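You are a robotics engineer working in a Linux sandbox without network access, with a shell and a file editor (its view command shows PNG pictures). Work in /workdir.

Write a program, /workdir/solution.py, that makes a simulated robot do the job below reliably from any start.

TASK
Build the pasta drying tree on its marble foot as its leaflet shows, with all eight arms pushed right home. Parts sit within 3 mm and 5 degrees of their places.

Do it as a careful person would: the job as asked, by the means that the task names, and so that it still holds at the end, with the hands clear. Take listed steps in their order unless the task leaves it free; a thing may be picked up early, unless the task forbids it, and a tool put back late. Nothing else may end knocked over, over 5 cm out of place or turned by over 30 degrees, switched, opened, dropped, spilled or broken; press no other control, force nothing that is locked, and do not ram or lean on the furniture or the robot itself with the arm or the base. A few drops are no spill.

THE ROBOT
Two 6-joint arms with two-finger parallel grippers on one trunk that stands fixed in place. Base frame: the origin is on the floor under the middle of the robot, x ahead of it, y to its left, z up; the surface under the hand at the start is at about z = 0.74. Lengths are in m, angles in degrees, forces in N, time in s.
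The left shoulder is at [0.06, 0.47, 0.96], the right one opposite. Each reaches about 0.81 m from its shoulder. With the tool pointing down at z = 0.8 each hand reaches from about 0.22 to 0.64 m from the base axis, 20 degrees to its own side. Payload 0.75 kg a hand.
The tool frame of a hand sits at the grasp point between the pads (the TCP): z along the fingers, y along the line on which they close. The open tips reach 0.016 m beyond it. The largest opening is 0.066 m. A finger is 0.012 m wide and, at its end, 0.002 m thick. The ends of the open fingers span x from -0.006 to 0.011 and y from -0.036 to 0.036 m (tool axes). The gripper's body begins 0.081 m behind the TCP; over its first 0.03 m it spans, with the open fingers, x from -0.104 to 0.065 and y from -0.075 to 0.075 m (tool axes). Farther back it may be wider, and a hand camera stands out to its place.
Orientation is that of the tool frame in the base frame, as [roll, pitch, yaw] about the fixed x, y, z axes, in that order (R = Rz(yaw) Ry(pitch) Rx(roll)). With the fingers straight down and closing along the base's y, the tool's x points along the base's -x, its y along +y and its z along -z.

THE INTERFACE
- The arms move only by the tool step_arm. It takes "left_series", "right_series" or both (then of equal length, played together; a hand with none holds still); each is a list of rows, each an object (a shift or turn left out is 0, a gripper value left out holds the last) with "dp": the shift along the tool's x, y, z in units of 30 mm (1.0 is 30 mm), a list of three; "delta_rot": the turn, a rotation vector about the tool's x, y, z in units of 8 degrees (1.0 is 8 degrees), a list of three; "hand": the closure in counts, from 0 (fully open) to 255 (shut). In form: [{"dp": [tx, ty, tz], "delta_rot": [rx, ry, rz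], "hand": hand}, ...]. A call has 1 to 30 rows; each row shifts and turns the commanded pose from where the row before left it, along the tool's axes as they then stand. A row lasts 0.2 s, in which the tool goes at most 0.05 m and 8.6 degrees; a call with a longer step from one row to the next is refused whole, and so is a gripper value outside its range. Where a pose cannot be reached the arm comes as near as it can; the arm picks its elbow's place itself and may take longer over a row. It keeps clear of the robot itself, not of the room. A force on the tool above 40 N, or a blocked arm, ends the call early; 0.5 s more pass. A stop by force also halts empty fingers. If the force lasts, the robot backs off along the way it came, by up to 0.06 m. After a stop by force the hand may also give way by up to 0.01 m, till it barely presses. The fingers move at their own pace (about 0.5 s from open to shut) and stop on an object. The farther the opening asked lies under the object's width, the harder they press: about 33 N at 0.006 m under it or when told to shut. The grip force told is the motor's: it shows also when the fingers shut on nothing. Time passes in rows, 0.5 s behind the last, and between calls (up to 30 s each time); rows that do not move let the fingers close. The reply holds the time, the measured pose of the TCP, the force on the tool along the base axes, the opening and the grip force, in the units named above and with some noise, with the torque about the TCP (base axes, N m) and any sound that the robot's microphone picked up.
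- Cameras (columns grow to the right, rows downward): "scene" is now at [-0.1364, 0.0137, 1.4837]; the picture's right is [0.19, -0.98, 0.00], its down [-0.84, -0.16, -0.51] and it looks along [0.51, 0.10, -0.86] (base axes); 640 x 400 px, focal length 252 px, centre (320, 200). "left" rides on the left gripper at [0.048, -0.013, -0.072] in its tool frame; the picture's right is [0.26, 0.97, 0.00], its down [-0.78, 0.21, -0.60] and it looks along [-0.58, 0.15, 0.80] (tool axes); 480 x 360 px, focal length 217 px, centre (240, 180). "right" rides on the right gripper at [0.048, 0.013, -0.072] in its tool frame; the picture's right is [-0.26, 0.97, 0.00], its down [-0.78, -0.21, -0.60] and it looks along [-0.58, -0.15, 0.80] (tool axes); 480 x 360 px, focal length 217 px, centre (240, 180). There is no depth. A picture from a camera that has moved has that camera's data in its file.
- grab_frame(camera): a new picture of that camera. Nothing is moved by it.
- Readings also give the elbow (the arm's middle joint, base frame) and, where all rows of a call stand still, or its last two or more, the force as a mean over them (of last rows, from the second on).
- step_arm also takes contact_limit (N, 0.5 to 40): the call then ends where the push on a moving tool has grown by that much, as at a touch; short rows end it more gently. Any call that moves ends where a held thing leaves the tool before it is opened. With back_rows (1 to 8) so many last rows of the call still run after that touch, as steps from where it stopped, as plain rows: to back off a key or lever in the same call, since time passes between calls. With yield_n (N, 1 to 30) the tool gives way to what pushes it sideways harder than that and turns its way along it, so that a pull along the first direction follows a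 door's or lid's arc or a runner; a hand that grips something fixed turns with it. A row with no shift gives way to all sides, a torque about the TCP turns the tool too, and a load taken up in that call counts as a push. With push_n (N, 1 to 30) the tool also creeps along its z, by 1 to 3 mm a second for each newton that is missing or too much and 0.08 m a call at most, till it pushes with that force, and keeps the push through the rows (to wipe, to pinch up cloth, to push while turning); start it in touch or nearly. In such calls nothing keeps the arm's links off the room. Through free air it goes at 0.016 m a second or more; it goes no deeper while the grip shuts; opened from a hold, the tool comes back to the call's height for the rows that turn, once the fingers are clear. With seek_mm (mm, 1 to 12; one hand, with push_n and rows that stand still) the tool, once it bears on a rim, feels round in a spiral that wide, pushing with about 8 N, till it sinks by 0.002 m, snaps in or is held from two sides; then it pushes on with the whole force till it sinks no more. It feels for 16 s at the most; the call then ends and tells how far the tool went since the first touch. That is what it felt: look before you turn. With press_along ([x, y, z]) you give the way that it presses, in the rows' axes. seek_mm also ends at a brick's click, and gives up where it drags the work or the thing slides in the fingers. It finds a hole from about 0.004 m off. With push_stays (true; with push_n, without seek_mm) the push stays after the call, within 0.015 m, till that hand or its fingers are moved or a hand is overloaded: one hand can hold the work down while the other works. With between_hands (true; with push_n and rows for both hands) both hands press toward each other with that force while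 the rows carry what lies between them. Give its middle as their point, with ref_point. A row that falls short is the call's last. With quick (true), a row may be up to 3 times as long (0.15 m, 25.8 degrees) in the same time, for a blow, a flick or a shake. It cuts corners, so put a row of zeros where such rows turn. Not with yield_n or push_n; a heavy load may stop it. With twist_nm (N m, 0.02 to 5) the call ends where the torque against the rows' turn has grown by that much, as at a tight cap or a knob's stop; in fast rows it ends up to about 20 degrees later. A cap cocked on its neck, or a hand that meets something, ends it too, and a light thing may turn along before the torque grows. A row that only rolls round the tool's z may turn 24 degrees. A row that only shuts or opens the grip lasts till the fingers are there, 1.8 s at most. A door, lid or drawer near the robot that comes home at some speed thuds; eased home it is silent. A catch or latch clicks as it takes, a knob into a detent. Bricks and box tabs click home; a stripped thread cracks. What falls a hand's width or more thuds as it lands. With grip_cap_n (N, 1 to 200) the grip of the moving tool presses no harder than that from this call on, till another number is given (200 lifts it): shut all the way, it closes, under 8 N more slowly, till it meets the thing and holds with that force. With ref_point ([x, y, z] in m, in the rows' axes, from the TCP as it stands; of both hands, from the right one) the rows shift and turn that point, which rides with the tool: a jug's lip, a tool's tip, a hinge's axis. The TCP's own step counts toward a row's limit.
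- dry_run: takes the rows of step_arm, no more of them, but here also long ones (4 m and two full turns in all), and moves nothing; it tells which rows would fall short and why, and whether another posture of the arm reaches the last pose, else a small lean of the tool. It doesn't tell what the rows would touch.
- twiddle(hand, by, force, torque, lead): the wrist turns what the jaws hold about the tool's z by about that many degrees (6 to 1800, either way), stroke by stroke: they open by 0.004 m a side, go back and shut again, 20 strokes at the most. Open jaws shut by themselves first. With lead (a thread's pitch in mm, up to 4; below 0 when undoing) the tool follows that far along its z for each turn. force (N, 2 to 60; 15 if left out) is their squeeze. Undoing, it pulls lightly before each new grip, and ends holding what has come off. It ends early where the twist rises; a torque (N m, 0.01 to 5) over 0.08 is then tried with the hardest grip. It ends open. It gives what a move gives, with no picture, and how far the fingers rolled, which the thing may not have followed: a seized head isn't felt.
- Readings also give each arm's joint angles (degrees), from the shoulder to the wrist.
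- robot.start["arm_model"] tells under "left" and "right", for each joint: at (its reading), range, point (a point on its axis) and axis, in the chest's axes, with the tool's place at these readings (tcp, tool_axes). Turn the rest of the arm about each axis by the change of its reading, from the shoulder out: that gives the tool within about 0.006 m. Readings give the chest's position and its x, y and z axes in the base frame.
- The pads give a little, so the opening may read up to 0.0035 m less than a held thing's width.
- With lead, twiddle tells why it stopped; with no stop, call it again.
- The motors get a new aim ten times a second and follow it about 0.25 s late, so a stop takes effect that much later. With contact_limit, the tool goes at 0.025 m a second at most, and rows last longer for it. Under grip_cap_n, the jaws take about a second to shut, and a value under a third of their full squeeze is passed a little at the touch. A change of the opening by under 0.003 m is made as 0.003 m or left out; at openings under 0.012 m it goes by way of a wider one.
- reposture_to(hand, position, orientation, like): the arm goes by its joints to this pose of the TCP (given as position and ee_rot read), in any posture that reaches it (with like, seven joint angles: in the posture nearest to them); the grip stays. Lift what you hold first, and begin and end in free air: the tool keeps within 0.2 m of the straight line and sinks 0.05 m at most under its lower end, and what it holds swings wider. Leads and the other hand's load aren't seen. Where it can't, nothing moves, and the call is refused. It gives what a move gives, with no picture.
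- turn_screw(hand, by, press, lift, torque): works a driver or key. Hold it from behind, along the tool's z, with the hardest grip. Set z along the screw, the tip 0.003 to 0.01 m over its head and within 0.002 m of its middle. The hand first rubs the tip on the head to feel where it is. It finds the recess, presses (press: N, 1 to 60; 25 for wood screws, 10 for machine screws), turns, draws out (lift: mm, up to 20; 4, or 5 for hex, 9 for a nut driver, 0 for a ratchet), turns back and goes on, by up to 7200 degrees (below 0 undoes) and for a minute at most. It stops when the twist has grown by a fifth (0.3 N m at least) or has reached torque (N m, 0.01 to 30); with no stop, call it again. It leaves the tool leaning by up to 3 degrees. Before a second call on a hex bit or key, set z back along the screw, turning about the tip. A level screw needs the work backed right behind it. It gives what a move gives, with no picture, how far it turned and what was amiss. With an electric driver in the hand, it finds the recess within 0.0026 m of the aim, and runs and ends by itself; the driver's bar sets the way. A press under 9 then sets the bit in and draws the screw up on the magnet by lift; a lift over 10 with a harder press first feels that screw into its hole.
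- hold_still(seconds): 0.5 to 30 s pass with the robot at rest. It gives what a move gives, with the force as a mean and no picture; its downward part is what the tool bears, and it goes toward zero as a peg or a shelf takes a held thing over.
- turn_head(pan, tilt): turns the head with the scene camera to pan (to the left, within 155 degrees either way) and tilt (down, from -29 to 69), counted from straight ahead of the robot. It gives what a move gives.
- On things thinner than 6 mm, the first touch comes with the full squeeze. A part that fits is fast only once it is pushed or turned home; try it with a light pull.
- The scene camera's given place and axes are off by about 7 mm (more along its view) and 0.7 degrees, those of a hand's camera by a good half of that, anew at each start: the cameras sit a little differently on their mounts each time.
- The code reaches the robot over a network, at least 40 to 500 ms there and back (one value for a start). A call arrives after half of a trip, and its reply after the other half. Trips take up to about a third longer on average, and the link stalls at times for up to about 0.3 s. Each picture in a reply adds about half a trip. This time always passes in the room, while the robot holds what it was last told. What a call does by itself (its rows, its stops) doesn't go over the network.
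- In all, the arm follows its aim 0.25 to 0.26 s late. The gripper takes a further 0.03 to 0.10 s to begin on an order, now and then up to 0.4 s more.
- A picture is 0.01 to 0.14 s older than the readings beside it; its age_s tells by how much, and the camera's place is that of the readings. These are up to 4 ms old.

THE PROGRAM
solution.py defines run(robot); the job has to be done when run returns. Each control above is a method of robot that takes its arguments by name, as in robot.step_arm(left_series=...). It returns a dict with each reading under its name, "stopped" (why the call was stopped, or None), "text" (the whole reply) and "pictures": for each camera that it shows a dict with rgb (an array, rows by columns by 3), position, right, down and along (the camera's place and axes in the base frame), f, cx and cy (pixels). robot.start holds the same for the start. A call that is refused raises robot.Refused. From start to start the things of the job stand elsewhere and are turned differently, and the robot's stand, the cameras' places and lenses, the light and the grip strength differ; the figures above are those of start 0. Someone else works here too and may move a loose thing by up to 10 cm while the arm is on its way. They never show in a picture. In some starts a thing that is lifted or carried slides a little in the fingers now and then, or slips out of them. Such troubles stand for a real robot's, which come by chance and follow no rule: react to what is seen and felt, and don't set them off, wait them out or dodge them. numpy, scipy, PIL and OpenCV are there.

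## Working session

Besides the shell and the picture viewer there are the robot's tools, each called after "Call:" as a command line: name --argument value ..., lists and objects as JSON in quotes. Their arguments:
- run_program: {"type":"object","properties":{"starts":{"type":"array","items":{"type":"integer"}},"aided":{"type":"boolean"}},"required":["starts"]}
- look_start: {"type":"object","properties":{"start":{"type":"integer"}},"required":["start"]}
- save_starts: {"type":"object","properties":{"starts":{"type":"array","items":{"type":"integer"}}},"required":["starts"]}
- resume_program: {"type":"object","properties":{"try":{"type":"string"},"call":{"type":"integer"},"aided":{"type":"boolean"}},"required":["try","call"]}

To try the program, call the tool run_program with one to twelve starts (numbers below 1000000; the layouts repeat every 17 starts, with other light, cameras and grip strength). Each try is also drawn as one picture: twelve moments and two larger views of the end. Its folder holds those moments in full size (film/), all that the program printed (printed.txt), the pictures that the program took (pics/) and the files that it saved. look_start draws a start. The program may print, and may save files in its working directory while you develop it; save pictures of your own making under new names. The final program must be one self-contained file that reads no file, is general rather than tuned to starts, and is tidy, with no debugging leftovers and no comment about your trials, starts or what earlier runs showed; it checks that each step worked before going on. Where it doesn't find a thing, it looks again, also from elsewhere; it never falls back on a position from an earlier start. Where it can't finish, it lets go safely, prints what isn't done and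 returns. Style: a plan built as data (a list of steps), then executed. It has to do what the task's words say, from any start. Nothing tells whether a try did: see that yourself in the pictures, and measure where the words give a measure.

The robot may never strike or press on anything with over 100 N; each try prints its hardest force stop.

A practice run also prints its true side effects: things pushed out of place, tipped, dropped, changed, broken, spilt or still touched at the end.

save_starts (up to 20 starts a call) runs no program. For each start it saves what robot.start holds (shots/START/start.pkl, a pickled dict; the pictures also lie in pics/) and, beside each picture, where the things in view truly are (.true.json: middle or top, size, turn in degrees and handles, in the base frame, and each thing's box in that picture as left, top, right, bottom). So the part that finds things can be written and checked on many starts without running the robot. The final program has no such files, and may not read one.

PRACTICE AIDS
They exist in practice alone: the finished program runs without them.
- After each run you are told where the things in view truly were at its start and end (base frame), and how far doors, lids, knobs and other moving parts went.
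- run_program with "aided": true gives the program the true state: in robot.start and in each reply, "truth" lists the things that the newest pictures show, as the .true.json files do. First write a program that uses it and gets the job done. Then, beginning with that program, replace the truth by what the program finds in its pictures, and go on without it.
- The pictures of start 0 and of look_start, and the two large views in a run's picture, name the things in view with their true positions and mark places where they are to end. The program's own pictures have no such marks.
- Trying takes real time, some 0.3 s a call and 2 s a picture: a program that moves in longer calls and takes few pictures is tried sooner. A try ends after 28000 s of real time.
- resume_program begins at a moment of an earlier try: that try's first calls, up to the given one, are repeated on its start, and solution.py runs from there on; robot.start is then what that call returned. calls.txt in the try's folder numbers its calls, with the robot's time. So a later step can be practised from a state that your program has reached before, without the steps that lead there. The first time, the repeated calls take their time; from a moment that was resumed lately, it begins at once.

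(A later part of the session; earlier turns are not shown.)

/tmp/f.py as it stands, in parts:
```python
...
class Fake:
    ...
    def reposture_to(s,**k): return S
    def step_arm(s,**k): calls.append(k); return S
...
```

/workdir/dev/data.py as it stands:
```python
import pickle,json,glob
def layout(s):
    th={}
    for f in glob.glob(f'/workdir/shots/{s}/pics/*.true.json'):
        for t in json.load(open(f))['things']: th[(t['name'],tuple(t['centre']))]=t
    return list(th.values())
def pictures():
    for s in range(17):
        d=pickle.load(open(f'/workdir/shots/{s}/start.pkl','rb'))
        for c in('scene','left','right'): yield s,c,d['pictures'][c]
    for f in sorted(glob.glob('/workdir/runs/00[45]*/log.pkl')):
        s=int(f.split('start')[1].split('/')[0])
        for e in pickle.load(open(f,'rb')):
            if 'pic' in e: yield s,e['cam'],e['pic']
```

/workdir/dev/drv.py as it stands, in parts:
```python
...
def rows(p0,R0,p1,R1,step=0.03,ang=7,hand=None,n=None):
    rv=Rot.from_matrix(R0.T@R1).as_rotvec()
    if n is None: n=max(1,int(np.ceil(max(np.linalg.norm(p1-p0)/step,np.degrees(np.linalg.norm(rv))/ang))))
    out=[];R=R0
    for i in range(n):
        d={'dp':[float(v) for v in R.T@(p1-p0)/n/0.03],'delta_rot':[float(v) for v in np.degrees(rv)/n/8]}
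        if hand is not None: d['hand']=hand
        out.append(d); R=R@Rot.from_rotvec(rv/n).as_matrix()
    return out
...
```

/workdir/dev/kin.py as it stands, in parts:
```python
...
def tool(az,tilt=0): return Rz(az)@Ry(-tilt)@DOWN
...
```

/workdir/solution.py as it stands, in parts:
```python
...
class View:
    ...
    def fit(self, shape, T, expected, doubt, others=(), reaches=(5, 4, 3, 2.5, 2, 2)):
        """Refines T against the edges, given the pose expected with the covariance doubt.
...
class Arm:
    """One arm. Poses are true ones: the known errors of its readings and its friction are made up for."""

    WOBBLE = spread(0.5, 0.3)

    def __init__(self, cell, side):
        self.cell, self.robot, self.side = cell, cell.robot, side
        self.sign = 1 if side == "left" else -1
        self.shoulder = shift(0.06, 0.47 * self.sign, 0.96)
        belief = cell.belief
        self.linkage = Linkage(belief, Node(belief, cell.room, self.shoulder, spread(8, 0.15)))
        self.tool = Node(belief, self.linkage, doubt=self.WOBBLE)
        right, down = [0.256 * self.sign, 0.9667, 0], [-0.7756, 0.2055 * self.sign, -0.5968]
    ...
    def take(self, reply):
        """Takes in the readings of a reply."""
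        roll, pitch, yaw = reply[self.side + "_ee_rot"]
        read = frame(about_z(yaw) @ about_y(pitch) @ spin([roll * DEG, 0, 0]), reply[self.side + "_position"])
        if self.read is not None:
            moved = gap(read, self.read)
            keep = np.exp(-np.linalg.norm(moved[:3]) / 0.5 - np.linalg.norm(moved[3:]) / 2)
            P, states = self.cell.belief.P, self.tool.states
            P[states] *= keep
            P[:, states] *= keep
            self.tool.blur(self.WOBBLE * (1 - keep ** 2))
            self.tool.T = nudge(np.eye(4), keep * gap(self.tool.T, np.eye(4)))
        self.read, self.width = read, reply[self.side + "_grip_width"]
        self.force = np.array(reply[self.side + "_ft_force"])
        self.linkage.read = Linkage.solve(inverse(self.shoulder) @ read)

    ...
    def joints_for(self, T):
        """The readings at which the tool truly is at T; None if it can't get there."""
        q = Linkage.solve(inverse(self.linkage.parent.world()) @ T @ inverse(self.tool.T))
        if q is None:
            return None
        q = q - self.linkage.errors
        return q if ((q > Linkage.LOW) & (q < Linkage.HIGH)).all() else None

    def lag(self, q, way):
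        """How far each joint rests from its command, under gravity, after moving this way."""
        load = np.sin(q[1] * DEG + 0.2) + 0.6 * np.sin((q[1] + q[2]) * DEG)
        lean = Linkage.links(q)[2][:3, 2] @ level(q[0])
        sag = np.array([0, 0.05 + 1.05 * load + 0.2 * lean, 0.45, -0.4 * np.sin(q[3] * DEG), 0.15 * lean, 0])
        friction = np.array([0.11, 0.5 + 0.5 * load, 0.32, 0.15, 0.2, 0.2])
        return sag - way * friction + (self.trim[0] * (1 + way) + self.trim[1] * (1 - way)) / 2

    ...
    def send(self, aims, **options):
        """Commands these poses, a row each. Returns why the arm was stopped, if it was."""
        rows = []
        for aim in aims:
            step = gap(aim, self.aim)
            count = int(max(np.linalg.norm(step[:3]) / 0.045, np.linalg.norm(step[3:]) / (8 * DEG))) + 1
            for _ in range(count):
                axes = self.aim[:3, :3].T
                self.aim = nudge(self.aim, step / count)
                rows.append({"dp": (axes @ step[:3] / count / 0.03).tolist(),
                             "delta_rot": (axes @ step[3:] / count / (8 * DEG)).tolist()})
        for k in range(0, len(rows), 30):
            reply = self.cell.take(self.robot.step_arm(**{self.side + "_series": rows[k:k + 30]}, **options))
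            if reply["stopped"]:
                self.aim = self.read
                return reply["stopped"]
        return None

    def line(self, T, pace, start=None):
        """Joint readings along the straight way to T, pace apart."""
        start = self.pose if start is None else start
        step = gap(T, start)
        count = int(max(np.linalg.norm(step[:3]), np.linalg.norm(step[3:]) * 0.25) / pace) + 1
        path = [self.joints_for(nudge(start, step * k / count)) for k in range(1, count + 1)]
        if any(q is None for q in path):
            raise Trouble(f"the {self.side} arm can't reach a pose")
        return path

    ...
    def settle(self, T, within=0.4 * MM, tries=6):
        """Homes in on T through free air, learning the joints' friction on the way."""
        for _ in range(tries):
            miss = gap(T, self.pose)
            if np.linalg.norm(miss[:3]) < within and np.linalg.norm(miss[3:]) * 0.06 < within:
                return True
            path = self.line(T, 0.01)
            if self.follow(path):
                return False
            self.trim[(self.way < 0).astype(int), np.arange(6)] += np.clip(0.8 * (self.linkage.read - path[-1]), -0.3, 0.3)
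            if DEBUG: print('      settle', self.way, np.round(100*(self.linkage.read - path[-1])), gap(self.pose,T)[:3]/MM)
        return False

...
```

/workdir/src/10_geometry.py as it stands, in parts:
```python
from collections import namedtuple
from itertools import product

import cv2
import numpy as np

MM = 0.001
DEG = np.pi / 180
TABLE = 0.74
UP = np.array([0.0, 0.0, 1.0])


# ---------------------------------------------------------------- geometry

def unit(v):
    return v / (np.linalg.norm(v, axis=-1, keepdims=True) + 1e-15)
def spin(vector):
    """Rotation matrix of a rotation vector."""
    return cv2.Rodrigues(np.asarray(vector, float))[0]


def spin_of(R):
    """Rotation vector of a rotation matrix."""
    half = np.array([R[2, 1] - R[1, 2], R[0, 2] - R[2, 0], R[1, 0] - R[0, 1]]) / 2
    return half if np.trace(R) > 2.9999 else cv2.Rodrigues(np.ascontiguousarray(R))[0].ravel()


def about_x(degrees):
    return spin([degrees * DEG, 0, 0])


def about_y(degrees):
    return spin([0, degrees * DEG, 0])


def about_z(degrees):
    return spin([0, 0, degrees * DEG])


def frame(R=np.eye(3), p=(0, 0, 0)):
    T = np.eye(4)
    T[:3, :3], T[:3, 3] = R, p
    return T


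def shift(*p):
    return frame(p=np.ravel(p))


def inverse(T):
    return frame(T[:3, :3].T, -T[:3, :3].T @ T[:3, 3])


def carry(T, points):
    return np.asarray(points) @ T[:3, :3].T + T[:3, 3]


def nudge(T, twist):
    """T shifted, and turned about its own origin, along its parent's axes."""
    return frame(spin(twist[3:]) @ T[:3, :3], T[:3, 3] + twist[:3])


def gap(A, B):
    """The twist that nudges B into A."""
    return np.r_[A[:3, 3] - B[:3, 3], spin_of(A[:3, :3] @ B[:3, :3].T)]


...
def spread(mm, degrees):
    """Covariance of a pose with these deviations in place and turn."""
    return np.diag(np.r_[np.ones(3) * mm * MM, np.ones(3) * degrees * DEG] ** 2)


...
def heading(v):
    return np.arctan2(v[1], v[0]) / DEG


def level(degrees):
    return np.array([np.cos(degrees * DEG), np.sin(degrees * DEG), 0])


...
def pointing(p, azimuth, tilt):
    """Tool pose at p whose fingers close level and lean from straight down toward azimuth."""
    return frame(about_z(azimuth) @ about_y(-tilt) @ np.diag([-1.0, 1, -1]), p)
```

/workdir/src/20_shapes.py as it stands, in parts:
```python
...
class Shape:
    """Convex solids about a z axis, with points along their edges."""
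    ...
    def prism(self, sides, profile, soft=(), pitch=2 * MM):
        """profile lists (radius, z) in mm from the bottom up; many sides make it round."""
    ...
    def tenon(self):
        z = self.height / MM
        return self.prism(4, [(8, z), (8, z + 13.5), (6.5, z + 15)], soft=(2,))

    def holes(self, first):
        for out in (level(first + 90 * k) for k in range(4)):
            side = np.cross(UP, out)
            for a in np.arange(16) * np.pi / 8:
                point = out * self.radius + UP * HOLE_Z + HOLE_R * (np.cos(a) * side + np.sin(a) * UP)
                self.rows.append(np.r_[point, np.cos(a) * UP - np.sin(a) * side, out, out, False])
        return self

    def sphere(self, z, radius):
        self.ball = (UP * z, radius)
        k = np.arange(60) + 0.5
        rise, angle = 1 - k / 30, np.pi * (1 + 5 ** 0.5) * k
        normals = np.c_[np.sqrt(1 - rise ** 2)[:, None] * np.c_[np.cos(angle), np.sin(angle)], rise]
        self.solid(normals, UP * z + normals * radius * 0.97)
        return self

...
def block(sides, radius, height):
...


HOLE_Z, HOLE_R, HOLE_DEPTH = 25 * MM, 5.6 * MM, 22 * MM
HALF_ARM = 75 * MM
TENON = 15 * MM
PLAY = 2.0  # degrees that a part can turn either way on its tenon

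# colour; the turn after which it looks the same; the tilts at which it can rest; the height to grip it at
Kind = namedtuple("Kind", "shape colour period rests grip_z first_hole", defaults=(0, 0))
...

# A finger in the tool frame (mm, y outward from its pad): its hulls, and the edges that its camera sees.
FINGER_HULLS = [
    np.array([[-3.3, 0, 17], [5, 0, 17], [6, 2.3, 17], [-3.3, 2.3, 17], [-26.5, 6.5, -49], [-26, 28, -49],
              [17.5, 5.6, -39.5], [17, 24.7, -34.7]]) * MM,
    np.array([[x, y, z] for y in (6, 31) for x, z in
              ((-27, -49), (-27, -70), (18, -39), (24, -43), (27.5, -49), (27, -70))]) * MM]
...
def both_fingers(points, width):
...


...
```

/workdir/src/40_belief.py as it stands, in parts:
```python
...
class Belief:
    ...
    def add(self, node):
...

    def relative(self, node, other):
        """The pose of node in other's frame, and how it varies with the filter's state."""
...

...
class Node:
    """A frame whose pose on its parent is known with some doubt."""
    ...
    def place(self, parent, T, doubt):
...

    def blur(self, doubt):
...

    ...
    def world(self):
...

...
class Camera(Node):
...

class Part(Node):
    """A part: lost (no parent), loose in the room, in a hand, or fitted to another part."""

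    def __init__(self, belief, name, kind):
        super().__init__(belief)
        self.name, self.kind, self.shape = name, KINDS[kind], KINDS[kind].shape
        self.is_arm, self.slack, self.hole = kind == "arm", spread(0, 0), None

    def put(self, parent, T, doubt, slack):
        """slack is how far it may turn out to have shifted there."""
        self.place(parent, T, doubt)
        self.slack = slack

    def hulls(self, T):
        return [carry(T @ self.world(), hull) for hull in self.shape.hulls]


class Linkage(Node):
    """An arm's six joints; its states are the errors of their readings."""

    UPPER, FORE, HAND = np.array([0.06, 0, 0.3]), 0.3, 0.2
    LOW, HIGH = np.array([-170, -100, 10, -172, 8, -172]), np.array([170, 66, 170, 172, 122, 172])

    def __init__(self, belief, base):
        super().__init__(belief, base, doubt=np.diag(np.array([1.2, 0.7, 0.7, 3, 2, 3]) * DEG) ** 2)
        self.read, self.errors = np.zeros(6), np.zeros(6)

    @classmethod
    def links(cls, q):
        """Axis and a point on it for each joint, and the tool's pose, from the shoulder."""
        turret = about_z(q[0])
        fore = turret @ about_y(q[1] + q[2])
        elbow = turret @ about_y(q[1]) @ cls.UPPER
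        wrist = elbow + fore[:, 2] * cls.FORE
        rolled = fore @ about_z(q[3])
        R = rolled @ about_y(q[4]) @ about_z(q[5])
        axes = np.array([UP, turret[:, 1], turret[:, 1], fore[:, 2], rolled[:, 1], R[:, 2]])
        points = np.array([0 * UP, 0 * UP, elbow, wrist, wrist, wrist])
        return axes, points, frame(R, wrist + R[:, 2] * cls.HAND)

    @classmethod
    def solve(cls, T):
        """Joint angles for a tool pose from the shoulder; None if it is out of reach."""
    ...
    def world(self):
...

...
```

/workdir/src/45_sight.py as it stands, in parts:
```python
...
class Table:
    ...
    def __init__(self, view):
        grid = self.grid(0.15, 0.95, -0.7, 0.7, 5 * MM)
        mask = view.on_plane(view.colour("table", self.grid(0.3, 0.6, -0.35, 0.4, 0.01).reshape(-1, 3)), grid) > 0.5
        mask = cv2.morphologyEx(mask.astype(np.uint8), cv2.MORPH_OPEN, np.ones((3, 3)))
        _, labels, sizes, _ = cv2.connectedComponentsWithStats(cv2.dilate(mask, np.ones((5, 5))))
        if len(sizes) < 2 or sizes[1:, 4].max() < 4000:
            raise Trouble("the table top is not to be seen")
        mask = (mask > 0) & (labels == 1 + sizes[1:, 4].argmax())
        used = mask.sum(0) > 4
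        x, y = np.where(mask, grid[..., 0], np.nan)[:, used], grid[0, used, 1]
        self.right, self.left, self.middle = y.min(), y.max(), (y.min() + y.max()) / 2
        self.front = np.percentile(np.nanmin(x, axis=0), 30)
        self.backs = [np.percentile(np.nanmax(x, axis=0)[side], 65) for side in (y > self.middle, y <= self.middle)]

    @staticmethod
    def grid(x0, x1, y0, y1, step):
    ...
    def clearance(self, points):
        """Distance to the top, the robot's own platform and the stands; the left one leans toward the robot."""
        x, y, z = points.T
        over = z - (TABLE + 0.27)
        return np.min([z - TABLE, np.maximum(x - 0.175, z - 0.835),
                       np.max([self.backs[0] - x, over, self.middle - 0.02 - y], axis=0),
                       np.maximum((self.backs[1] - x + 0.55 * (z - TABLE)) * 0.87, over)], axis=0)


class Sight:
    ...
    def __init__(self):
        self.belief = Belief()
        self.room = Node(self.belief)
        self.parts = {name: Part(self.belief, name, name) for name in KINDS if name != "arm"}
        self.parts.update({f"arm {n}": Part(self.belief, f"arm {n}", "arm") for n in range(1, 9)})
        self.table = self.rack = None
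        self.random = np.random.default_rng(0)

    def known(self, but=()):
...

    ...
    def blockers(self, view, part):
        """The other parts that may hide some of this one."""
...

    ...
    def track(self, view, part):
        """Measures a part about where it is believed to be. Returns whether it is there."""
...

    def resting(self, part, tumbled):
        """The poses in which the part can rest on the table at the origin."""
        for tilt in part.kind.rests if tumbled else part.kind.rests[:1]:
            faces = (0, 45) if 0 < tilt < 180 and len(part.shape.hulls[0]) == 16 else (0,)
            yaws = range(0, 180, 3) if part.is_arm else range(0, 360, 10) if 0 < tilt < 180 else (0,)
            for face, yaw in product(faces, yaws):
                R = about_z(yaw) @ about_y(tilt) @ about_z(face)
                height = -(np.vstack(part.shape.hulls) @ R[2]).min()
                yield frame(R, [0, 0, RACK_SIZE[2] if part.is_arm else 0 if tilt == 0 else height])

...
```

```bash
cd /workdir; python - <<'E'
import sys; sys.path.insert(0,'dev')
from data import *
for s in range(17):
    L=layout(s); d={t['name']:t for t in L if t['name']!='drying arm'}
    print(s,' | '.join('%s %.0f %.0f y%d'%(n.split()[-1] if 'hub' not in n else n[:4],1000*t['centre'][0],1000*t['centre'][1],t['yaw']) for n,t in sorted(d.items())))
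print(L[0])
E
```

```text
0 rest 411 -222 y-79 | finial 563 343 y-154 | dark 468 426 y-21 | leaflet 699 -170 y-90 | foot 434 22 y-101 | spacer 449 294 y-170 | column 329 437 y-178 | teal 396 191 y-13
1 rest 485 -289 y-82 | finial 452 345 y19 | dark 373 223 y135 | foot 497 -41 y-116 | spacer 511 271 y-82 | column 452 168 y16 | teal 346 -82 y19
2 rest 470 -147 y-106 | finial 400 226 y70 | dark 422 321 y42 | foot 437 84 y-116 | spacer 498 390 y-93 | column 584 178 y-52 | teal 546 290 y43
3 rest 351 -244 y-69 | finial 220 211 y97 | dark 263 369 y145 | leaflet 638 -175 y-92 | foot 411 25 y-116 | spacer 330 177 y122 | column 372 262 y-9 | teal 461 332 y152
4 rest 481 -307 y-89 | finial 336 49 y24 | dark 495 241 y-64 | leaflet 749 -220 y-90 | foot 485 -86 y-107 | spacer 434 360 y117 | column 397 189 y42 | teal 438 73 y178
5 rest 424 -188 y-93 | finial 297 299 y116 | dark 427 343 y-118 | foot 421 -3 y179 | spacer 302 192 y3 | column 567 -3 y-67 | teal 452 211 y-26
6 rest 406 -238 y-93 | finial 543 317 y117 | dark 533 -7 y164 | leaflet 694 -177 y-89 | foot 385 21 y-90 | spacer 436 314 y58 | column 459 196 y-146 | teal 530 114 y-104
7 rest 370 -317 y-94 | finial 238 121 y-81 | dark 277 326 y88 | leaflet 651 160 y90 | foot 320 -57 y-83 | spacer 498 88 y150 | column 380 242 y-6 | teal 331 130 y128
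8 rest 440 -362 y-91 | finial 509 225 y-60 | dark 325 267 y166 | leaflet 699 -270 y-90 | foot 385 -126 y-154 | spacer 514 115 y-25 | column 524 300 y-17 | teal 515 28 y176
9 rest 488 -414 y-92 | finial 635 296 y76 | dark 578 95 y-117 | leaflet 799 -320 y-90 | foot 528 -201 y156 | spacer 430 268 y-32 | column 541 -41 y-84 | teal 460 118 y-74
10 finial 488 406 y172 | dark 430 99 y-98 | foot 592 84 y7 | spacer 591 310 y-44 | column 539 215 y-3 | teal 686 382 y150
11 rest 437 -281 y-89 | finial 440 230 y-104 | dark 562 122 y3 | leaflet 742 -224 y-90 | foot 411 -83 y-102 | spacer 400 310 y59 | column 493 49 y121 | teal 374 121 y-41
12 rest 395 -380 y-68 | finial 452 103 y-171 | dark 336 34 y-96 | leaflet 716 -326 y-89 | foot 461 -118 y-67 | spacer 313 148 y9 | column 403 245 y57 | teal 310 -142 y-15
13 rest 469 -199 y-99 | finial 429 197 y49 | dark 411 479 y130 | foot 442 49 y16 | spacer 576 68 y90 | column 532 430 y176 | teal 438 326 y13
14 rest 504 -225 y-114 | finial 371 295 y179 | dark 576 352 y170 | foot 543 49 y-77 | spacer 594 257 y-32 | column 460 291 y-79 | teal 478 194 y51
15 rest 481 -341 y-79 | finial 384 221 y-92 | dark 391 330 y35 | foot 479 -98 y-124 | spacer 615 67 y138 | column 558 173 y100 | teal 535 61 y120
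16 rest 446 -290 y-85 | finial 425 326 y158 | dark 423 214 y167 | leaflet 699 -220 y-90 | foot 446 30 y91 | spacer 338 171 y78 | column 539 313 y-162 | teal 538 204 y109
{'name': 'marble foot', 'centre': [0.446, 0.03, 0.76], 'size': [0.15, 0.15, 0.041], 'yaw': 91.0, 'tilt': 0, 'foot_top_z': [0.74, 0.781], 'box': [157, 65, 248, 156]}
```

```bash
cd /workdir; ls runs/012_start2 | head -20; head -c 1500 runs/012_start2/calls.txt; echo; cat dev/e6.py dev/e7.py; grep -h -i "stop" runs/0*/printed.txt | sort | uniq -c | sort -rn | head; python - <<'E'
import pickle
L=pickle.load(open('/workdir/runs/004_start0/log.pkl','rb'))
for e in L[:3]: print({k:(type(v).__name__ if not isinstance(v,dict) else list(v)) for k,v in e.items()})
d=pickle.load(open('/workdir/shots/0/start.pkl','rb')); print(list(d))
E
```

```text
calls.txt
film
film.png
pics
printed.txt
solution.py
1 1.3 s reposture_to
2 2.6 s hold_still
3 2.9 s grab_frame
4 4.6 s reposture_to
5 5.8 s hold_still
6 6.0 s grab_frame
7 6.5 s grab_frame
8 6.8 s grab_frame
9 7.1 s grab_frame
10 8.6 s step_arm
11 9.8 s hold_still
12 10.1 s grab_frame
13 12.6 s step_arm
14 13.8 s hold_still
15 14.1 s grab_frame
16 18.8 s step_arm
17 20.1 s hold_still
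18 20.3 s grab_frame
19 23.2 s step_arm
20 24.4 s hold_still
21 24.7 s grab_frame
22 26.9 s step_arm
23 28.1 s hold_still
24 28.4 s grab_frame
25 31.0 s step_arm
26 32.2 s hold_still
27 32.5 s grab_frame
28 36.4 s step_arm
29 37.6 s hold_still
30 37.9 s grab_frame
31 40.2 s step_arm
32 41.4 s hold_still
33 41.6 s grab_frame
34 43.2 s step_arm
35 46.8 s step_arm
36 48.0 s hold_still
37 48.2 s grab_frame
38 50.0 s step_arm
39 51.3 s hold_still
40 51.6 s grab_frame
41 53.3 s step_arm
42 54.7 s step_arm
43 56.9 s step_arm
44 58.4 s step_arm
45 59.9 s step_arm
46 61.1 s hold_still
47 61.4 s grab_frame
48 62.8 s step_arm
49 66.6 s step_arm
50 67.9 s step_arm
51 69.3 s step_arm
52 70.5 s hold_still
53 70.8 s grab_frame
54 72.8 s step_arm
55 74.1 s step_arm
56 75.4 s step_arm
57 76.8 s step_arm
58 78.1 s step_arm
59 79.5 s step_arm
60 80.7 s hold_still
61 81.0 s grab_frame
62 82.5 s step_arm
63 83.8 s step_arm
64 85.2 s step_arm
65 86.6 s step_arm
66 87.9 s step_arm
67 89.2 s step_arm
68 90.5 s hold_still
69 90.7 s grab_frame
70 92.2 s step_arm
71 93.6 s step_arm
72 94.9 s step_arm
73 96.2 s step_arm
74 97.5 s step_arm
75 98.6 s step_arm
76 99.7 s step_ar
def run(robot):
    cell=Cell(robot); L,R=cell.arms; P=cell.parts
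    restore(cell,'/workdir/runs/011_start2/held.pkl'); hub=P['dark hub']; d=P[cell.extra['d']]; k=cell.extra['k']; tilt=30
    H=hub.world(); a=heading(H[:3,0])+45+90*k
    def goal(depth):
        tip=H[:3,3]+UP*HOLE_Z+level(a)*(depth-0.028)
        Rd=pointing([0,0,0],a,tilt)[:3,:3]; ax=Rd@d.T[:3,2]; Rd=spin(np.cross(ax,level(a)))@Rd
        return frame(Rd,tip-Rd@carry(d.T,[0,0,0.075]))
    G0=goal(0); L0=L.pose; A=frame(about_z(53))
    def show(t): print(t,'R',A[:3,:3].T@(R.pose[:3,3]-G0[:3,3])/MM,'L',A[:3,:3].T@(L.pose[:3,3]-L0[:3,3])/MM,'FR %.1f FL %.1f'%(R.force@level(53),L.force@level(53)),extra_lines(cell))
    R.send(R.aims_for(R.line(goal(0.032),0.002))); show('pushed'); depth(cell)
    aims=R.aims_for(R.line(goal(0.010),0.001))
    for i in range(0,len(aims),4): R.send(aims[i:i+4]); show('pull')
    depth(cell)
    R.send(R.aims_for(R.line(goal(0.026),0.002))); show('pushed'); depth(cell); R.follow([R.linkage.read]); R.grip(0.03); R.glide(shift(0,0,0.03)@R.pose,0.01); R.grip(0)
    cell.picture(R); depth(cell)
    E=lambda x: pointing(H[:3,3]+UP*(HOLE_Z-0.001)+level(a)*(x-0.156),a,0)@shift(0.003,0,-0.009)
    R.glide(shift(0,0,0.03)@E(-0.015),0.01); R.settle(E(-0.01)); G0=E(0)
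    aims=R.aims_for(R.line(E(0.045),0.001))
    for i in range(0,len(aims),5):
        stop=R.send(aims[i:i+5]); show('end %d'%(i-5))
        if i%10==5: depth(cell)
        if stop: break
    R.glide(E(-0.02),0.004); depth(cell)
def run(robot):
    cell=Cell(robot); L,R=cell.arms; P=cell.parts
    restore(cell,'/workdir/runs/007_start2/cal.pkl'); out=[]
    travel(L,pointing([0.26,0.16,1.08],-80,60))
    C=L.camera.world(); print(C[:3,3],C[:3,2])
    for az,tilt,w in ((0,0,0.066),(90,0,0.066),(90,0,0.02),(90,50,0.02),(-60,0,0.066)):
        R.grip(w); travel(R,pointing([0.3,-0.1,1.02],az,tilt)); v=cell.picture(L); out.append((v.rgb,inverse(L.camera.world())@R.pose,R.width))
    pickle.dump(out,open('grip.pkl','wb'))
      2 stops so far: 1, the hardest at 40 N
      1 {'stopped': None, 'text': 'left hand would fall short: row 1 (row 1: the arm is stretched; short by 0.743 m and 0.0 degrees; no clear posture reaches the last pose from here)', 'left hand would fall short': 'row 1 (row 1: the arm is stretched; short by 0.743 m and 0.0 degrees; no clear posture reaches the last pose from here)', 'pictures': {}}
      1 {'stopped': None, 'text': 'every row is in reach', 'every row is in reach': '', 'pictures': {}}
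      1 {'stopped': None, 't': 2.1, 'left_position': [0.3017, 0.2968, 1.0478], 'left_ee_rot': [179.9, -0.8, 180.0], 'left_ft_force': [10.2, -8.2, 5.3], 'left_torque': [0.29, 0.21, 0.03], 'left_grip_width': 0.0659, 'left_grip_force': 0.0, 'left_joint angles': [35.4, -11.1, 0.0, 104.7, 0.4, 87.3, 35.3], 'left_elbow': [0.0598, 0.4701, 1.2661], 'right_position': [0.314, -0.1659, 1.0434], 'right_ee_rot': [-179.4, -0.2, -179.9], 'right_ft_force': [1.5, 0.3, 1.0], 'right_torque': [0.01, 0.13, 0.03], 'right_grip_width': 0.0659, 'right_grip_force': 0.1, 'right_joint angles': [50.2, 7.5, 0.0, 83.7, -0.2, 89.4, 50.1], 'right_elbow': [0.123, -0.3941, 1.25], "left joints allow a turn about the tool's z of": [210.0, -140.0], 'chest position': [-0.0001, 0.0, 0.96], 'chest axes': [[1.0, 0.0, 0.0], [0.0, 1.0, 0.0], [0.0, 0.0, 1.0]], 'head pan, tilt': [11.0, 59.0], 'truth': [{'name': 'marble foot', 'centre': [0.434, 0.022, 0.76], 'size': [0.15, 0.15, 0.041], 'yaw': -101.0, 'tilt': 0, 'foot_top_z': [0.74, 0.781]}, {'name': 'tall column', 'centre': [0.329, 0.437, 0.812], 'size': [0.034, 0.034, 0.145], 'yaw': -178.0, 'tilt': 0, 'foot_top_z': [0.74, 0.885]}, {'name': 'dark hub', 'centre': [0.468, 0.426, 0.765], 'size': [0.056, 0.056, 0.051], 'yaw': -21.0, 'tilt': 0, 'foot_top_z': [0.74, 0.791]}, {'name': 'short spacer', 'centre': [0.449, 0.294, 0.767], 'size': [0.034, 0.034, 0.055], 'yaw': -170.0, 'tilt': 0, 'foot_top_z': [0.74, 0.795]}, {'name': 'teal hub', 'centre': [0.396, 0.191, 0.765], 'size': [0.056, 0.056, 0.051], 'yaw': -13.0, 'tilt': 0, 'foot_top_z': [0.74, 0.791]}, {'name': 'ball finial', 'centre': [0.563, 0.343, 0.766], 'size': [0.036, 0.036, 0.053], 'yaw': -154.0, 'tilt': 0, 'foot_top_z': [0.74, 0.793]}, {'name': 'drying arm', 'centre': [0.291, -0.246, 0.761], 'size': [0.01, 0.01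, 0.15], 'yaw': -180.0, 'tilt': 90, 'foot_top_z': [0.756, 0.766]}, {'name': 'drying arm', 'centre': [0.326, -0.239, 0.761], 'size': [0.01, 0.01, 0.15], 'yaw': -180.0, 'tilt': 90, 'foot_top_z': [0.756, 0.766]}, {'name': 'drying arm', 'centre': [0.36, -0.232, 0.761], 'size': [0.01, 0.01, 0.15], 'yaw': -180.0, 'tilt': 90, 'foot_top_z': [0.756, 0.766]}, {'name': 'drying arm', 'centre': [0.394, -0.226, 0.761], 'size': [0.01, 0.01, 0.15], 'yaw': -180.0, 'tilt': 90, 'foot_top_z': [0.756, 0.766]}, {'name': 'drying arm', 'centre': [0.429, -0.219, 0.761], 'size': [0.01, 0.01, 0.15], 'yaw': -180.0, 'tilt': 90, 'foot_top_z': [0.756, 0.766]}, {'name': 'drying arm', 'centre': [0.463, -0.212, 0.761], 'size': [0.01, 0.01, 0.15], 'yaw': -180.0, 'tilt': 90, 'foot_top_z': [0.756, 0.766]}, {'name': 'drying arm', 'centre': [0.497, -0.206, 0.761], 'size': [0.01, 0.01, 0.15], 'yaw': -180.0, 'tilt': 90, 'foot_top_z': [0.756, 0.766]}, {'name': 'drying arm', 'centre': [0.532, -0.199, 0.761], 'size': [0.01, 0.01, 0.15], 'yaw': -180.0, 'tilt': 90, 'foot_top_z': [0.756, 0.766]}, {'name': 'arm rest', 'centre': [0.411, -0.222, 0.75], 'size': [0.1, 0.27, 0.021], 'yaw': -79.0, 'tilt': 0, 'foot_top_z': [0.74, 0.761]}, {'name': 'leaflet', 'centre': [0.699, -0.17, 0.873], 'size': [0.42, 0.193, 0.265], 'yaw': -90.0, 'tilt': 0, 'foot_top_z': [0.74, 1.005]}]}
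      1 shut t145 l [425.2 316.8 759.9] [ 0.1 -0.9  4.5 -0.4 -0.8 -0.7] F [ 5.3 -1.8 -2.8] w58.7 0.2 stopped in row 1 (left hand): the force on the tool passed its limit at 40 N (the readings are from after the stop); the commanded pose is now the measured one 
      1 end 10 R [ 2.8  2.4 -0.6] L [ 7.3 -1.1  1.4] FR -2.5 FL -0.5 ['stopped in row 5 (right hand): the force on the tool passed its limit at 40 N (the reading']
      1 down -18 t205 l [442.4  82.4 897.6] [  1.4   1.1 -17.9   0.2  -0.2   0.2] F [-1.8  4.2 -2.7] w54.7 0.3 stopped in row 2 (left hand): the held thing left the tool; the commanded pose is now the measured one 
{'tag': 'str', 'cmd': ['left', 'right'], 'r': ['stopped', 'text', 't', 'left_position', 'left_ee_rot', 'left_ft_force', 'left_torque', 'left_grip_width', 'left_grip_force', 'left_joint angles', 'left_elbow', 'right_position', 'right_ee_rot', 'right_ft_force', 'right_torque', 'right_grip_width', 'right_grip_force', 'right_joint angles', 'right_elbow', "right joints allow a turn about the tool's z of", 'chest position', 'chest axes', 'head pan, tilt', 'truth', 'pictures']}
{'tag': 'str', 'cmd': ['left', 'right'], 'r': ['stopped', 'text', 't', 'left_position', 'left_ee_rot', 'left_ft_force', 'left_torque', 'left_grip_width', 'left_grip_force', 'left_joint angles', 'left_elbow', 'right_position', 'right_ee_rot', 'right_ft_force', 'right_torque', 'right_grip_width', 'right_grip_force', 'right_joint angles', 'right_elbow', "left joints allow a turn about the tool's z of", 'chest position', 'chest axes', 'head pan, tilt', 'truth', 'pictures']}
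{'tag': 'str', 'cmd': ['left', 'right'], 'r': ['stopped', 'text', 't', 'left_position', 'left_ee_rot', 'left_ft_force', 'left_torque', 'left_grip_width', 'left_grip_force', 'left_joint angles', 'left_elbow', 'right_position', 'right_ee_rot', 'right_ft_force', 'right_torque', 'right_grip_width', 'right_grip_force', 'right_joint angles', 'right_elbow', "left joints allow a turn about the tool's z of", 'chest position', 'chest axes', 'head pan, tilt', 'truth', 'pictures']}
['stopped', 'text', 't', 'left_position', 'left_ee_rot', 'left_ft_force', 'left_torque', 'left_grip_width', 'left_grip_force', 'left_joint angles', 'left_elbow', 'right_position', 'right_ee_rot', 'right_ft_force', 'right_torque', 'right_grip_width', 'right_grip_force', 'right_joint angles', 'right_elbow', 'chest position', 'chest axes', 'head pan, tilt', 'pictures', 'arm_model']
```

```bash
cd /workdir; python - <<'E'
import re
def sub(f,a,b,n=1):
    s=open(f).read(); assert a in s,(f,a); open(f,'w').write(s.replace(a,b,n))
sub('src/10_geometry.py','''from collections import namedtuple
from itertools import product

import cv2
import numpy as np
''','''from collections import Counter, namedtuple
from itertools import combinations, product

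import cv2
import numpy as np
from scipy.sparse.csgraph import dijkstra
from scipy.spatial import ConvexHull
''')
sub('src/10_geometry.py','''UP = np.array([0.0, 0.0, 1.0])
''','''UP = np.array([0.0, 0.0, 1.0])


class Trouble(Exception):
    """A step did not work out."""
''')
open('src/10_geometry.py','a').write('''

def from_segment(points, a, b):
    """Distance of points from the line segment between a and b."""
    along = np.clip((points - a) @ (b - a) / max((b - a) @ (b - a), 1e-12), 0, 1)
    return np.linalg.norm(points - a - np.multiply.outer(along, b - a), axis=-1)


def cuboid(*spans):
    return np.array(list(product(*spans))) * MM


def skin(hulls, pitch=7 * MM):
    """Points along the edges of convex hulls."""
    points = [np.linspace(hull[a], hull[b], int(np.linalg.norm(hull[a] - hull[b]) / pitch) + 2) for hull in hulls
              for a, b in {pair for face in ConvexHull(hull).simplices for pair in combinations(sorted(face), 2)}]
    points = np.vstack([*hulls, *points])
    return points[np.unique(np.round(points / pitch), axis=0, return_index=True)[1]]
''')
s=open('src/20_shapes.py').read()
a=s.index('# colour; the turn'); b=s.index('# A finger in the tool frame')
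s=s[:a]+'''# rests: the tilts at which it can lie on a table; twists: the turns after which it looks much the same;
# grip: the height and the width at which it is gripped; first_hole: a hub's holes, in degrees from its tenon's faces
Kind = namedtuple("Kind", "shape colour rests twists grip first_hole", defaults=(None,))
KINDS = {
    "foot": Kind(Shape(26, 75).prism(64, [(75, 3), (75, 24), (73, 26)], (1, 2), 5 * MM).tenon(), "white", [0],
                 range(-40, 50, 8), (41, 16)),
    "column": Kind(block(4, 17, 130).tenon(), "wood", [0, 90], (), (65, 34)),
    "dark hub": Kind(block(8, 28, 36).tenon().holes(45), "brown", [0, 90, 145, 180], (0, 45), (24, 56), 45),
    "spacer": Kind(block(4, 17, 40).tenon(), "wood", [0, 90, 180], (), (25, 34)),
    "teal hub": Kind(block(8, 28, 36).tenon().holes(0), "teal", [0, 90, 145, 180], (0, 45), (24, 56), 0),
    "finial": Kind(block(4, 17, 18).sphere(35 * MM, 18 * MM), "yellow", [0, 88], (), (16, 34)),
    "arm": Kind(Shape(150, 5).prism(20, [(3.5, -75), (5, -73.5), (5, 73.5), (3.5, 75)], (0, 1, 2, 3), 3 * MM),
                "wood", [90], (), (0, 10)),
}
RACK_HEIGHT = 21 * MM
RACK_BLOCKS = [cuboid((-50, 50), (-135, 135), (-50, 6)), cuboid((-50, -41), (-135, 135), (-50, 21)),
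               cuboid((41, 50), (-135, 135), (-50, 21))]
LYING = frame(about_y(90))
PAD = shift(-2 * MM, 0, 10 * MM)  # the middle of the finger pads, in the tool frame

'''+s[b:]
s+='''

def hand_hulls(width):
    finger = [np.vstack([FINGER_HULLS[0], cuboid((-6, 11), (0, 2), (16,))]), FINGER_HULLS[1]]
    return [side for hull in finger for side in both_fingers(hull, width)] + [
        cuboid((-24, 24), (-75, 75), (-97, -66)), cuboid((24, 66), (-26, 26), (-95, -66)),
        cuboid((-106, -20), (-24, 24), (-135, -95)), cuboid((-35, 35), (-35, 35), (-235, -95))]
'''
open('src/20_shapes.py','w').write(s)

s=open('src/40_belief.py').read()
a=s.index('class Part(Node)'); b=s.index('class Linkage')
s=s[:a]+'''class Part(Node):
    """A part: lost (no parent), loose in the room, in a hand, or fitted at a seat of its host."""

    def __init__(self, belief, name, kind):
        super().__init__(belief)
        self.name, self.kind, self.shape = name, KINDS[kind], KINDS[kind].shape
        self.is_arm, self.skin = kind == "arm", skin(self.shape.hulls)
        self.width = self.kind.grip[1] * MM
        self.opening = 0.026 if self.is_arm else min(self.width + 0.032, 0.066)
        self.end = shift(0, 0, -HALF_ARM * self.is_arm)  # the end that goes into the fit
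        self.depth = HOLE_DEPTH if self.is_arm else TENON
        self.slack, self.host, self.seat, self.home = spread(0, 0), None, None, False

    def put(self, parent, T, doubt, slack):
        """slack is how far it may turn out to have shifted there."""
        self.place(parent, T, doubt)
        self.slack = slack

    def lose(self):
        """Gives up its place; its pose remains as a hint."""
        self.place(None, self.world(), spread(0, 0))
        self.host, self.home = None, False

    def play(self):
        """The covariance of its pose about its seat."""
        axes = np.kron(np.eye(2), self.seat[:3, :3])
        own = spread([1.5, 1.5, 1.5], [1.2, 1.2, 0.1]) if self.is_arm else spread([0.4, 0.4, 0.4], [0.7, 0.7, PLAY])
        return axes @ own @ axes.T

    def reseat(self):
        self.put(self.host, self.seat, self.play(), spread(4, 3))

    def offset(self):
        """Its pose as seen from its seat."""
        return inverse(self.host.world() @ self.seat) @ self.world()

    def top_seats(self):
        return [frame(about_z(turn), UP * self.shape.height) for turn in (0, 90, 180, 270)]

    def hole_seats(self):
        along = shift(self.shape.radius - HOLE_DEPTH + HALF_ARM, 0, HOLE_Z)
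        return [frame(about_z(self.kind.first_hole + turn)) @ along @ LYING for turn in (0, 90, 180, 270)]

    def twins(self):
        """Turns that leave a loose arm looking the same, each with the drawback of gripping it after that."""
        if not self.is_arm or self.host:
            return [(0, np.eye(4))]
        axis = self.world()[:3, 2]
        ends = [about_z(heading(way)) @ about_y(np.arccos(way[2]) / DEG) for way in (axis, -axis)]
        return [(abs(roll) / 10, frame(self.world()[:3, :3].T @ R @ about_z(roll)))
                for R in ends for roll in (0, -15, 15, -30, 30)]

    def grasps(self):
        """Tool poses in the part's frame, each with its drawback."""
        if self.is_arm:
            return [(abs(tilt - 35) / 10 + behind / 15 + rise,
                     inverse(LYING) @ pointing([behind * MM, 0, rise * MM], 180, tilt) @ inverse(PAD))
                    for behind, tilt, rise in product((14, 40), (15, 25, 35, 45), (0, 4, 7))]
        sides = range(0, 360, 90 if self.kind.first_hole is None else 45)
        return [(abs(tilt - 33) / 10 + 2 * (side % 90 == self.kind.first_hole),
                 pointing(UP * self.kind.grip[0] * MM, side, tilt) @ inverse(PAD))
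                for side, tilt in product(sides, range(15, 170, 10))]

    def rides_on(self, node):
        return self.parent is node or isinstance(self.parent, Part) and self.parent.rides_on(node)

    def hulls(self, T):
        return [carry(T @ self.world(), hull) for hull in self.shape.hulls]


'''+s[b:]
open('src/40_belief.py','w').write(s)

f='src/45_sight.py'
sub(f,'RACK_SIZE[2]','RACK_HEIGHT')
sub(f,'''        self.backs = [np.percentile(np.nanmax(x, axis=0)[side], 65) for side in (y > self.middle, y <= self.middle)]
''','''        self.backs = [np.percentile(np.nanmax(x, axis=0)[side], 65) for side in (y > self.middle, y <= self.middle)]
        self.rack = None
''')
sub(f,'''        """Distance to the top, the robot's own platform and the stands; the left one leans toward the robot."""
        x, y, z = points.T
        over = z - (TABLE + 0.27)
        return np.min([z - TABLE, np.maximum(x - 0.175, z - 0.835),
                       np.max([self.backs[0] - x, over, self.middle - 0.02 - y], axis=0),
                       np.maximum((self.backs[1] - x + 0.55 * (z - TABLE)) * 0.87, over)], axis=0)
''','''        """Distance to the top and the rack, and to the robot's own platform and the stands.

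        The left stand leans toward the robot, the right one away from it.
        """
        x, y, z = points.T
        over, below = z - (TABLE + 0.27), [z - TABLE]
        if self.rack is not None:
            local = carry(inverse(self.rack), points)
            below += [np.maximum(corners[0] - local, local - corners[-1]).max(1) for corners in RACK_BLOCKS]
        beside = [np.maximum(x - 0.175, z - 0.835),
                  np.max([self.backs[0] - x, over, self.middle - 0.02 - y], axis=0),
                  np.maximum((self.backs[1] - x + 0.55 * (z - TABLE)) * 0.87, over)]
        return np.min(below), np.min(beside)
''')
sub(f,'self.table = self.rack = None','self.table = None')
sub(f,'''    def resting(self''','''    def untwist(self, view, part):
        """Tries the turns in which a loose part looks much the same. Returns by how much it was off."""
        T, others = self.belief.relative(part, view.camera)[0], self.blockers(view, part)
        starts = [T @ frame(about_z(turn)) for turn in part.kind.twists]
        fits = [view.fit(part.shape, start, start, spread(1, 3), others, (3, 2, 2)) for start in starts]
        if not fits:
            return 0
        turn = heading((inverse(T) @ max(fits, key=lambda fit: fit.share).T)[:3, 0])
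        if abs(turn) > 3:
            part.T = part.T @ frame(about_z(turn))
            part.blur(spread(0, [0, 0, 3]))
            self.track(view, part)
        return abs(turn)

    def resting(self''')
E
cat > src/50_arm.py <<'E'


# -------------------------------------------------------------------- arms

class Arm:
    """One arm. Poses are true ones: the known errors of its readings and its friction are made up for.

    Where a method takes tip, it is that frame, given in the tool's, which goes to the pose T.
    """

    WOBBLE = spread(0.5, 0.3)

    def __init__(self, cell, side):
        self.cell, self.robot, self.side = cell, cell.robot, side
        self.sign = 1 if side == "left" else -1
        self.shoulder = shift(0.06, 0.47 * self.sign, 0.96)
        self.parked = pointing([0.25, 0.5 * self.sign, 1.1], 0, 0)
        belief = cell.belief
        self.linkage = Linkage(belief, Node(belief, cell.room, self.shoulder, spread(8, 0.15)))
        self.tool = Node(belief, self.linkage, doubt=self.WOBBLE)
        right, down = [0.256 * self.sign, 0.9667, 0], [-0.7756, 0.2055 * self.sign, -0.5968]
        mount = frame(spin(spin_of(np.c_[right, down, np.cross(right, down)])), [0.048, -0.013 * self.sign, -0.0725])
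        self.camera = Camera(belief, self.tool, mount, spread(3.5, 0.3))
        self.aim = self.read = self.angles = self.width = self.load = None
        self.way, self.trim = np.ones(6), np.zeros((2, 6))

    def take(self, reply):
        """Takes in the readings of a reply."""
        roll, pitch, yaw = reply[self.side + "_ee_rot"]
        read = frame(about_z(yaw) @ about_y(pitch) @ about_x(roll), reply[self.side + "_position"])
        if self.read is not None:
            moved = gap(read, self.read)
            keep = np.exp(-np.linalg.norm(moved[:3]) / 0.5 - np.linalg.norm(moved[3:]) / 2)
            P, states = self.cell.belief.P, self.tool.states
            P[states] *= keep
            P[:, states] *= keep
            self.tool.blur(self.WOBBLE * (1 - keep ** 2))
            self.tool.T = nudge(np.eye(4), keep * gap(self.tool.T, np.eye(4)))
        self.read, self.width, self.angles = read, reply[self.side + "_grip_width"], reply[self.side + "_joint angles"]
        self.linkage.read = Linkage.solve(inverse(self.shoulder) @ read)

    @property
    def pose(self):
        return self.tool.world()

    def bearing(self, point):
        return heading(point - self.shoulder[:3, 3])

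    def distance(self, points):
        return np.linalg.norm((points - self.shoulder[:3, 3])[..., :2], axis=-1)

    def joints_for(self, T):
        """The readings at which the tool truly is at T; None if it can't get there."""
        q = Linkage.solve(inverse(self.linkage.parent.world()) @ T @ inverse(self.tool.T))
        if q is None:
            return None
        q = q - self.linkage.errors
        return q if ((q > Linkage.LOW) & (q < Linkage.HIGH)).all() else None

    def strain(self, T):
        """How awkward a pose is: 0 well inside the joints' ranges, infinite out of reach."""
        q = self.joints_for(T)
        if q is None:
            return np.inf
        beyond = np.array([(65 - q[2]) / 14, (q[2] - 145) / 7, (abs(q[3]) - 90) / 30, (30 - q[4]) / 7,
                           (q[4] - 105) / 5, (abs(q[5]) - 135) / 12]).clip(0)
        return beyond @ beyond if beyond.max() < 2.5 else np.inf

    def lag(self, q, way):
        """How far each joint rests from its command, under gravity, after moving this way."""
        load = np.sin(q[1] * DEG + 0.2) + 0.6 * np.sin((q[1] + q[2]) * DEG)
        lean = Linkage.links(q)[2][:3, 2] @ level(q[0])
        sag = np.array([0, 0.05 + 1.05 * load + 0.2 * lean, 0.45, -0.4 * np.sin(q[3] * DEG), 0.15 * lean, 0])
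        friction = np.array([0.11, 0.5 + 0.5 * load, 0.32, 0.15, 0.2, 0.2])
        return sag - way * friction + (self.trim[0] * (1 + way) + self.trim[1] * (1 - way)) / 2

    def command(self, q, way=np.zeros(6)):
        """The pose to command for these readings; with no way given, the joints neither push nor creep."""
        return self.shoulder @ Linkage.links(q - self.lag(q, way))[2]

    def commands(self, path, last):
        """The commands that lead the joints from last through a list of readings."""
        aims = []
        for q in path:
            self.way = np.where(abs(q - last) > 0.02, np.sign(q - last), self.way)
            aims.append(self.command(q, self.way))
            last = q
        return aims

    def send(self, aims):
        """Commands these poses, a row each."""
        rows = []
        for aim in aims:
            step = gap(aim, self.aim)
            count = int(max(np.linalg.norm(step[:3]) / 0.045, np.linalg.norm(step[3:]) / (8 * DEG))) + 1
            for _ in range(count):
                axes = self.aim[:3, :3].T
                self.aim = nudge(self.aim, step / count)
                rows.append({"dp": (axes @ step[:3] / count / 0.03).tolist(),
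                             "delta_rot": (axes @ step[3:] / count / (8 * DEG)).tolist()})
        for k in range(0, len(rows), 30):
            self.play(rows[k:k + 30])

    def play(self, rows):
        reply = self.cell.take(self.robot.step_arm(**{self.side + "_series": rows}))
        if reply["stopped"] or "commanded pose is now" in reply["text"]:
            self.reset(self.command(self.linkage.read))
            raise Trouble(reply["stopped"] or f"the {self.side} arm fell short")

    def reset(self, T):
        """Commands a pose outright, so that the commanded pose is known again."""
        R = T[:3, :3]
        angles = [heading([R[2, 2], R[2, 1]]), -np.arcsin(R[2, 0]) / DEG, heading(R[:, 0])]
        try:
            reply = self.robot.reposture_to(hand=self.side, position=T[:3, 3].tolist(), orientation=angles,
                                            like=self.angles)
        except self.robot.Refused:
            self.aim = self.read
        else:
            self.cell.take(reply)
            self.aim = self.read if reply["stopped"] else T

    def line(self, start, T, pace, tip):
        """Joint readings along the straight way from start to T, pace apart."""
        step = gap(T, start)
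        count = int(max(np.linalg.norm(step[:3]), np.linalg.norm(step[3:]) * 0.2) / pace) + 1
        path = [self.joints_for(nudge(start, step * k / count) @ inverse(tip)) for k in range(count + 1)]
        if any(q is None for q in path[1:]):
            raise Trouble(f"the {self.side} arm can't reach a pose")
        return path

    def follow(self, path):
        aims = self.commands(path, self.linkage.read)
        self.send(aims + [aims[-1]] * 2 + [self.command(path[-1])])

    def glide(self, T, pace=0.012, tip=np.eye(4)):
        self.follow(self.line(self.pose @ tip, T, pace, tip)[1:])

    def push(self, start, T, tip):
        """Moves the command on from start to T, wherever the tip is held up, and keeps the force."""
        path = self.line(start, T, 2.5 * MM, tip)
        aims = self.commands(path[1:], path[0])
        self.send(aims + [aims[-1]])

    def relax(self):
        self.send([self.command(self.linkage.read)])

    def miss(self, T, tip=np.eye(4)):
        step = gap(T, self.pose @ tip)
        return max(np.linalg.norm(step[:3]), np.linalg.norm(step[3:]) * 0.08)

    def settle(self, T, tip=np.eye(4), within=1.2 * MM):
        """Homes in on T through free air, learning the joints' friction on the way."""
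        for _ in range(4):
            if self.miss(T, tip) < within:
                return
            path = self.line(self.pose @ tip, T, 0.01, tip)[1:]
            self.follow(path)
            off = self.linkage.read - path[-1]
            self.trim[(self.way < 0).astype(int), np.arange(6)] += np.clip(0.35 * off, -0.2, 0.2)

    def grip(self, width):
        if abs(width - self.width) > 3 * MM:
            self.play([{"hand": int(np.clip(255 * (1 - width / 0.066), 0, 255))}, {}])
E
cat > src/55_space.py <<'E'


# -------------------------------------------------------------- free space

class Space:
    """The room that an arm has between the other things.

    With width given, it is judged for the hand alone at that opening; else as it is, with its load.
    """

    def __init__(self, cell, arm, width=None, without=(), extra=()):
        self.arm, self.table = arm, cell.table
        load = [part for part in cell.known() if part.rides_on(arm.tool)]
        hulls = hand_hulls(width or arm.width)
        hulls += [hull for part in load for hull in part.hulls(inverse(arm.pose)) if width is None]
        self.planes, self.skin = [ConvexHull(hull).equations for hull in hulls], skin(hulls, 0.01)
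        self.skin = np.vstack([self.skin, *hulls[:2]])
        other = cell.other(arm)
        forearm = np.linspace(*self.forearm(other, other.linkage.read)[:2], 10)
        self.points = np.vstack([carry(other.pose, skin(hand_hulls(other.width), 0.02)), *extra,
                                 *(forearm + corner for corner in cuboid(*[(-25, 25)] * 3)),
                                 *(carry(part.world(), part.skin) for part in cell.known([*load, *without]))])

    @staticmethod
    def forearm(arm, q):
        """The elbow, the wrist and the tool's pose at these readings."""
        _, points, T = Linkage.links(q + arm.linkage.errors)
        base = arm.linkage.parent.world()
        return *carry(base, points[2:4]), base @ T @ arm.tool.T

    def room(self, q):
        """The least distance to anything. That to the table top and the rack counts threefold: it is known best."""
        if q is None:
            return -np.inf
        elbow, wrist, T = self.forearm(self.arm, q)
        below, beside = self.table.clearance(carry(T, self.skin))
        forearm = min(from_segment(self.points, elbow, wrist).min(), *self.table.clearance(np.linspace(elbow, wrist, 6)))
        local = carry(inverse(T), self.points)
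        local = local[((local > self.skin.min(0) - 0.04) & (local < self.skin.max(0) + 0.04)).all(1)]
        near = [(local @ planes[:, :3].T + planes[:, 3]).max(1).min(initial=0.04) for planes in self.planes]
        return min(3 * below, beside, forearm - 0.045, *near)

    def access(self, T):
        """The least room on the hand's straight way in to T."""
        return min(self.room(self.arm.joints_for(T @ shift(0, 0, -back))) for back in (0, 0.025, 0.05, APPROACH))

    def passage(self, a, b):
        """Readings on the way from a to b, the joints moving evenly."""
        distance = np.linalg.norm(self.forearm(self.arm, a)[2][:3, 3] - self.forearm(self.arm, b)[2][:3, 3])
        return np.linspace(a, b, int(max(abs(b - a).max() / 5, distance / 0.03)) + 2)[1:]

    def route(self, T):
        """Readings that lead to T with room to spare, by way of other poses where need be."""
        arm = self.arm
        poses = [T, arm.parked]
        for end in (arm.pose, T):
            inward = -level(arm.bearing(end[:3, 3]))
            poses += [shift(inward * back + UP * rise) @ end @ shift(0, 0, -out) for out, back, rise in
                      ((0, 0, 0.04), (0, 0, 0.1), (0, 0, 0.2), (0.05, 0, 0), (0.12, 0, 0), (0, 0.1, 0.02),
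                       (0, 0.08, 0.15), (0, 0.15, 0.28))]
        nodes = [arm.linkage.read, *map(arm.joints_for, poses)]
        if nodes[1] is None:
            raise Trouble(f"the {arm.side} arm can't reach a pose")
        ends = [(arm.pose[:3, 3], self.room(nodes[0])), (T[:3, 3], self.room(nodes[1]))]

        def clear(q):
            at = self.forearm(arm, q)[2][:3, 3]
            wanted = (min(room - 3 * MM, room / 2) + 0.2 * np.linalg.norm(at - end) for end, room in ends)
            return self.room(q) > min(0.02, *wanted)

        nodes = np.array(nodes[:2] + [q for q in nodes[2:] if q is not None and clear(q)])
        lengths = np.linalg.norm((nodes[:, None] - nodes) * [1, 1, 1, 0.4, 0.5, 0.3], axis=2) + 5
        checked = set()
        while True:
            cost, before = dijkstra(lengths, indices=1, return_predecessors=True)
            if np.isinf(cost[0]):
                raise Trouble(f"the {arm.side} arm finds no clear way")
            legs = [(0, before[0])]
            while legs[-1][1] != 1:
                legs.append((legs[-1][1], before[legs[-1][1]]))
            for a, b in legs:
                if (a, b) not in checked and not all(map(clear, self.passage(nodes[a], nodes[b]))):
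                    lengths[a, b] = lengths[b, a] = np.inf
                    break
                checked.add((a, b))
            else:
                return [q for a, b in legs for q in (*self.passage(nodes[a], nodes[b]), nodes[b])]
E
sed -i 's/^PAD = shift(-2 \* MM, 0, 10 \* MM)  # the middle of the finger pads, in the tool frame/&\nAPPROACH = 75 * MM  # the straight way in to a grasp/' src/20_shapes.py
```

```text
(no output)
```

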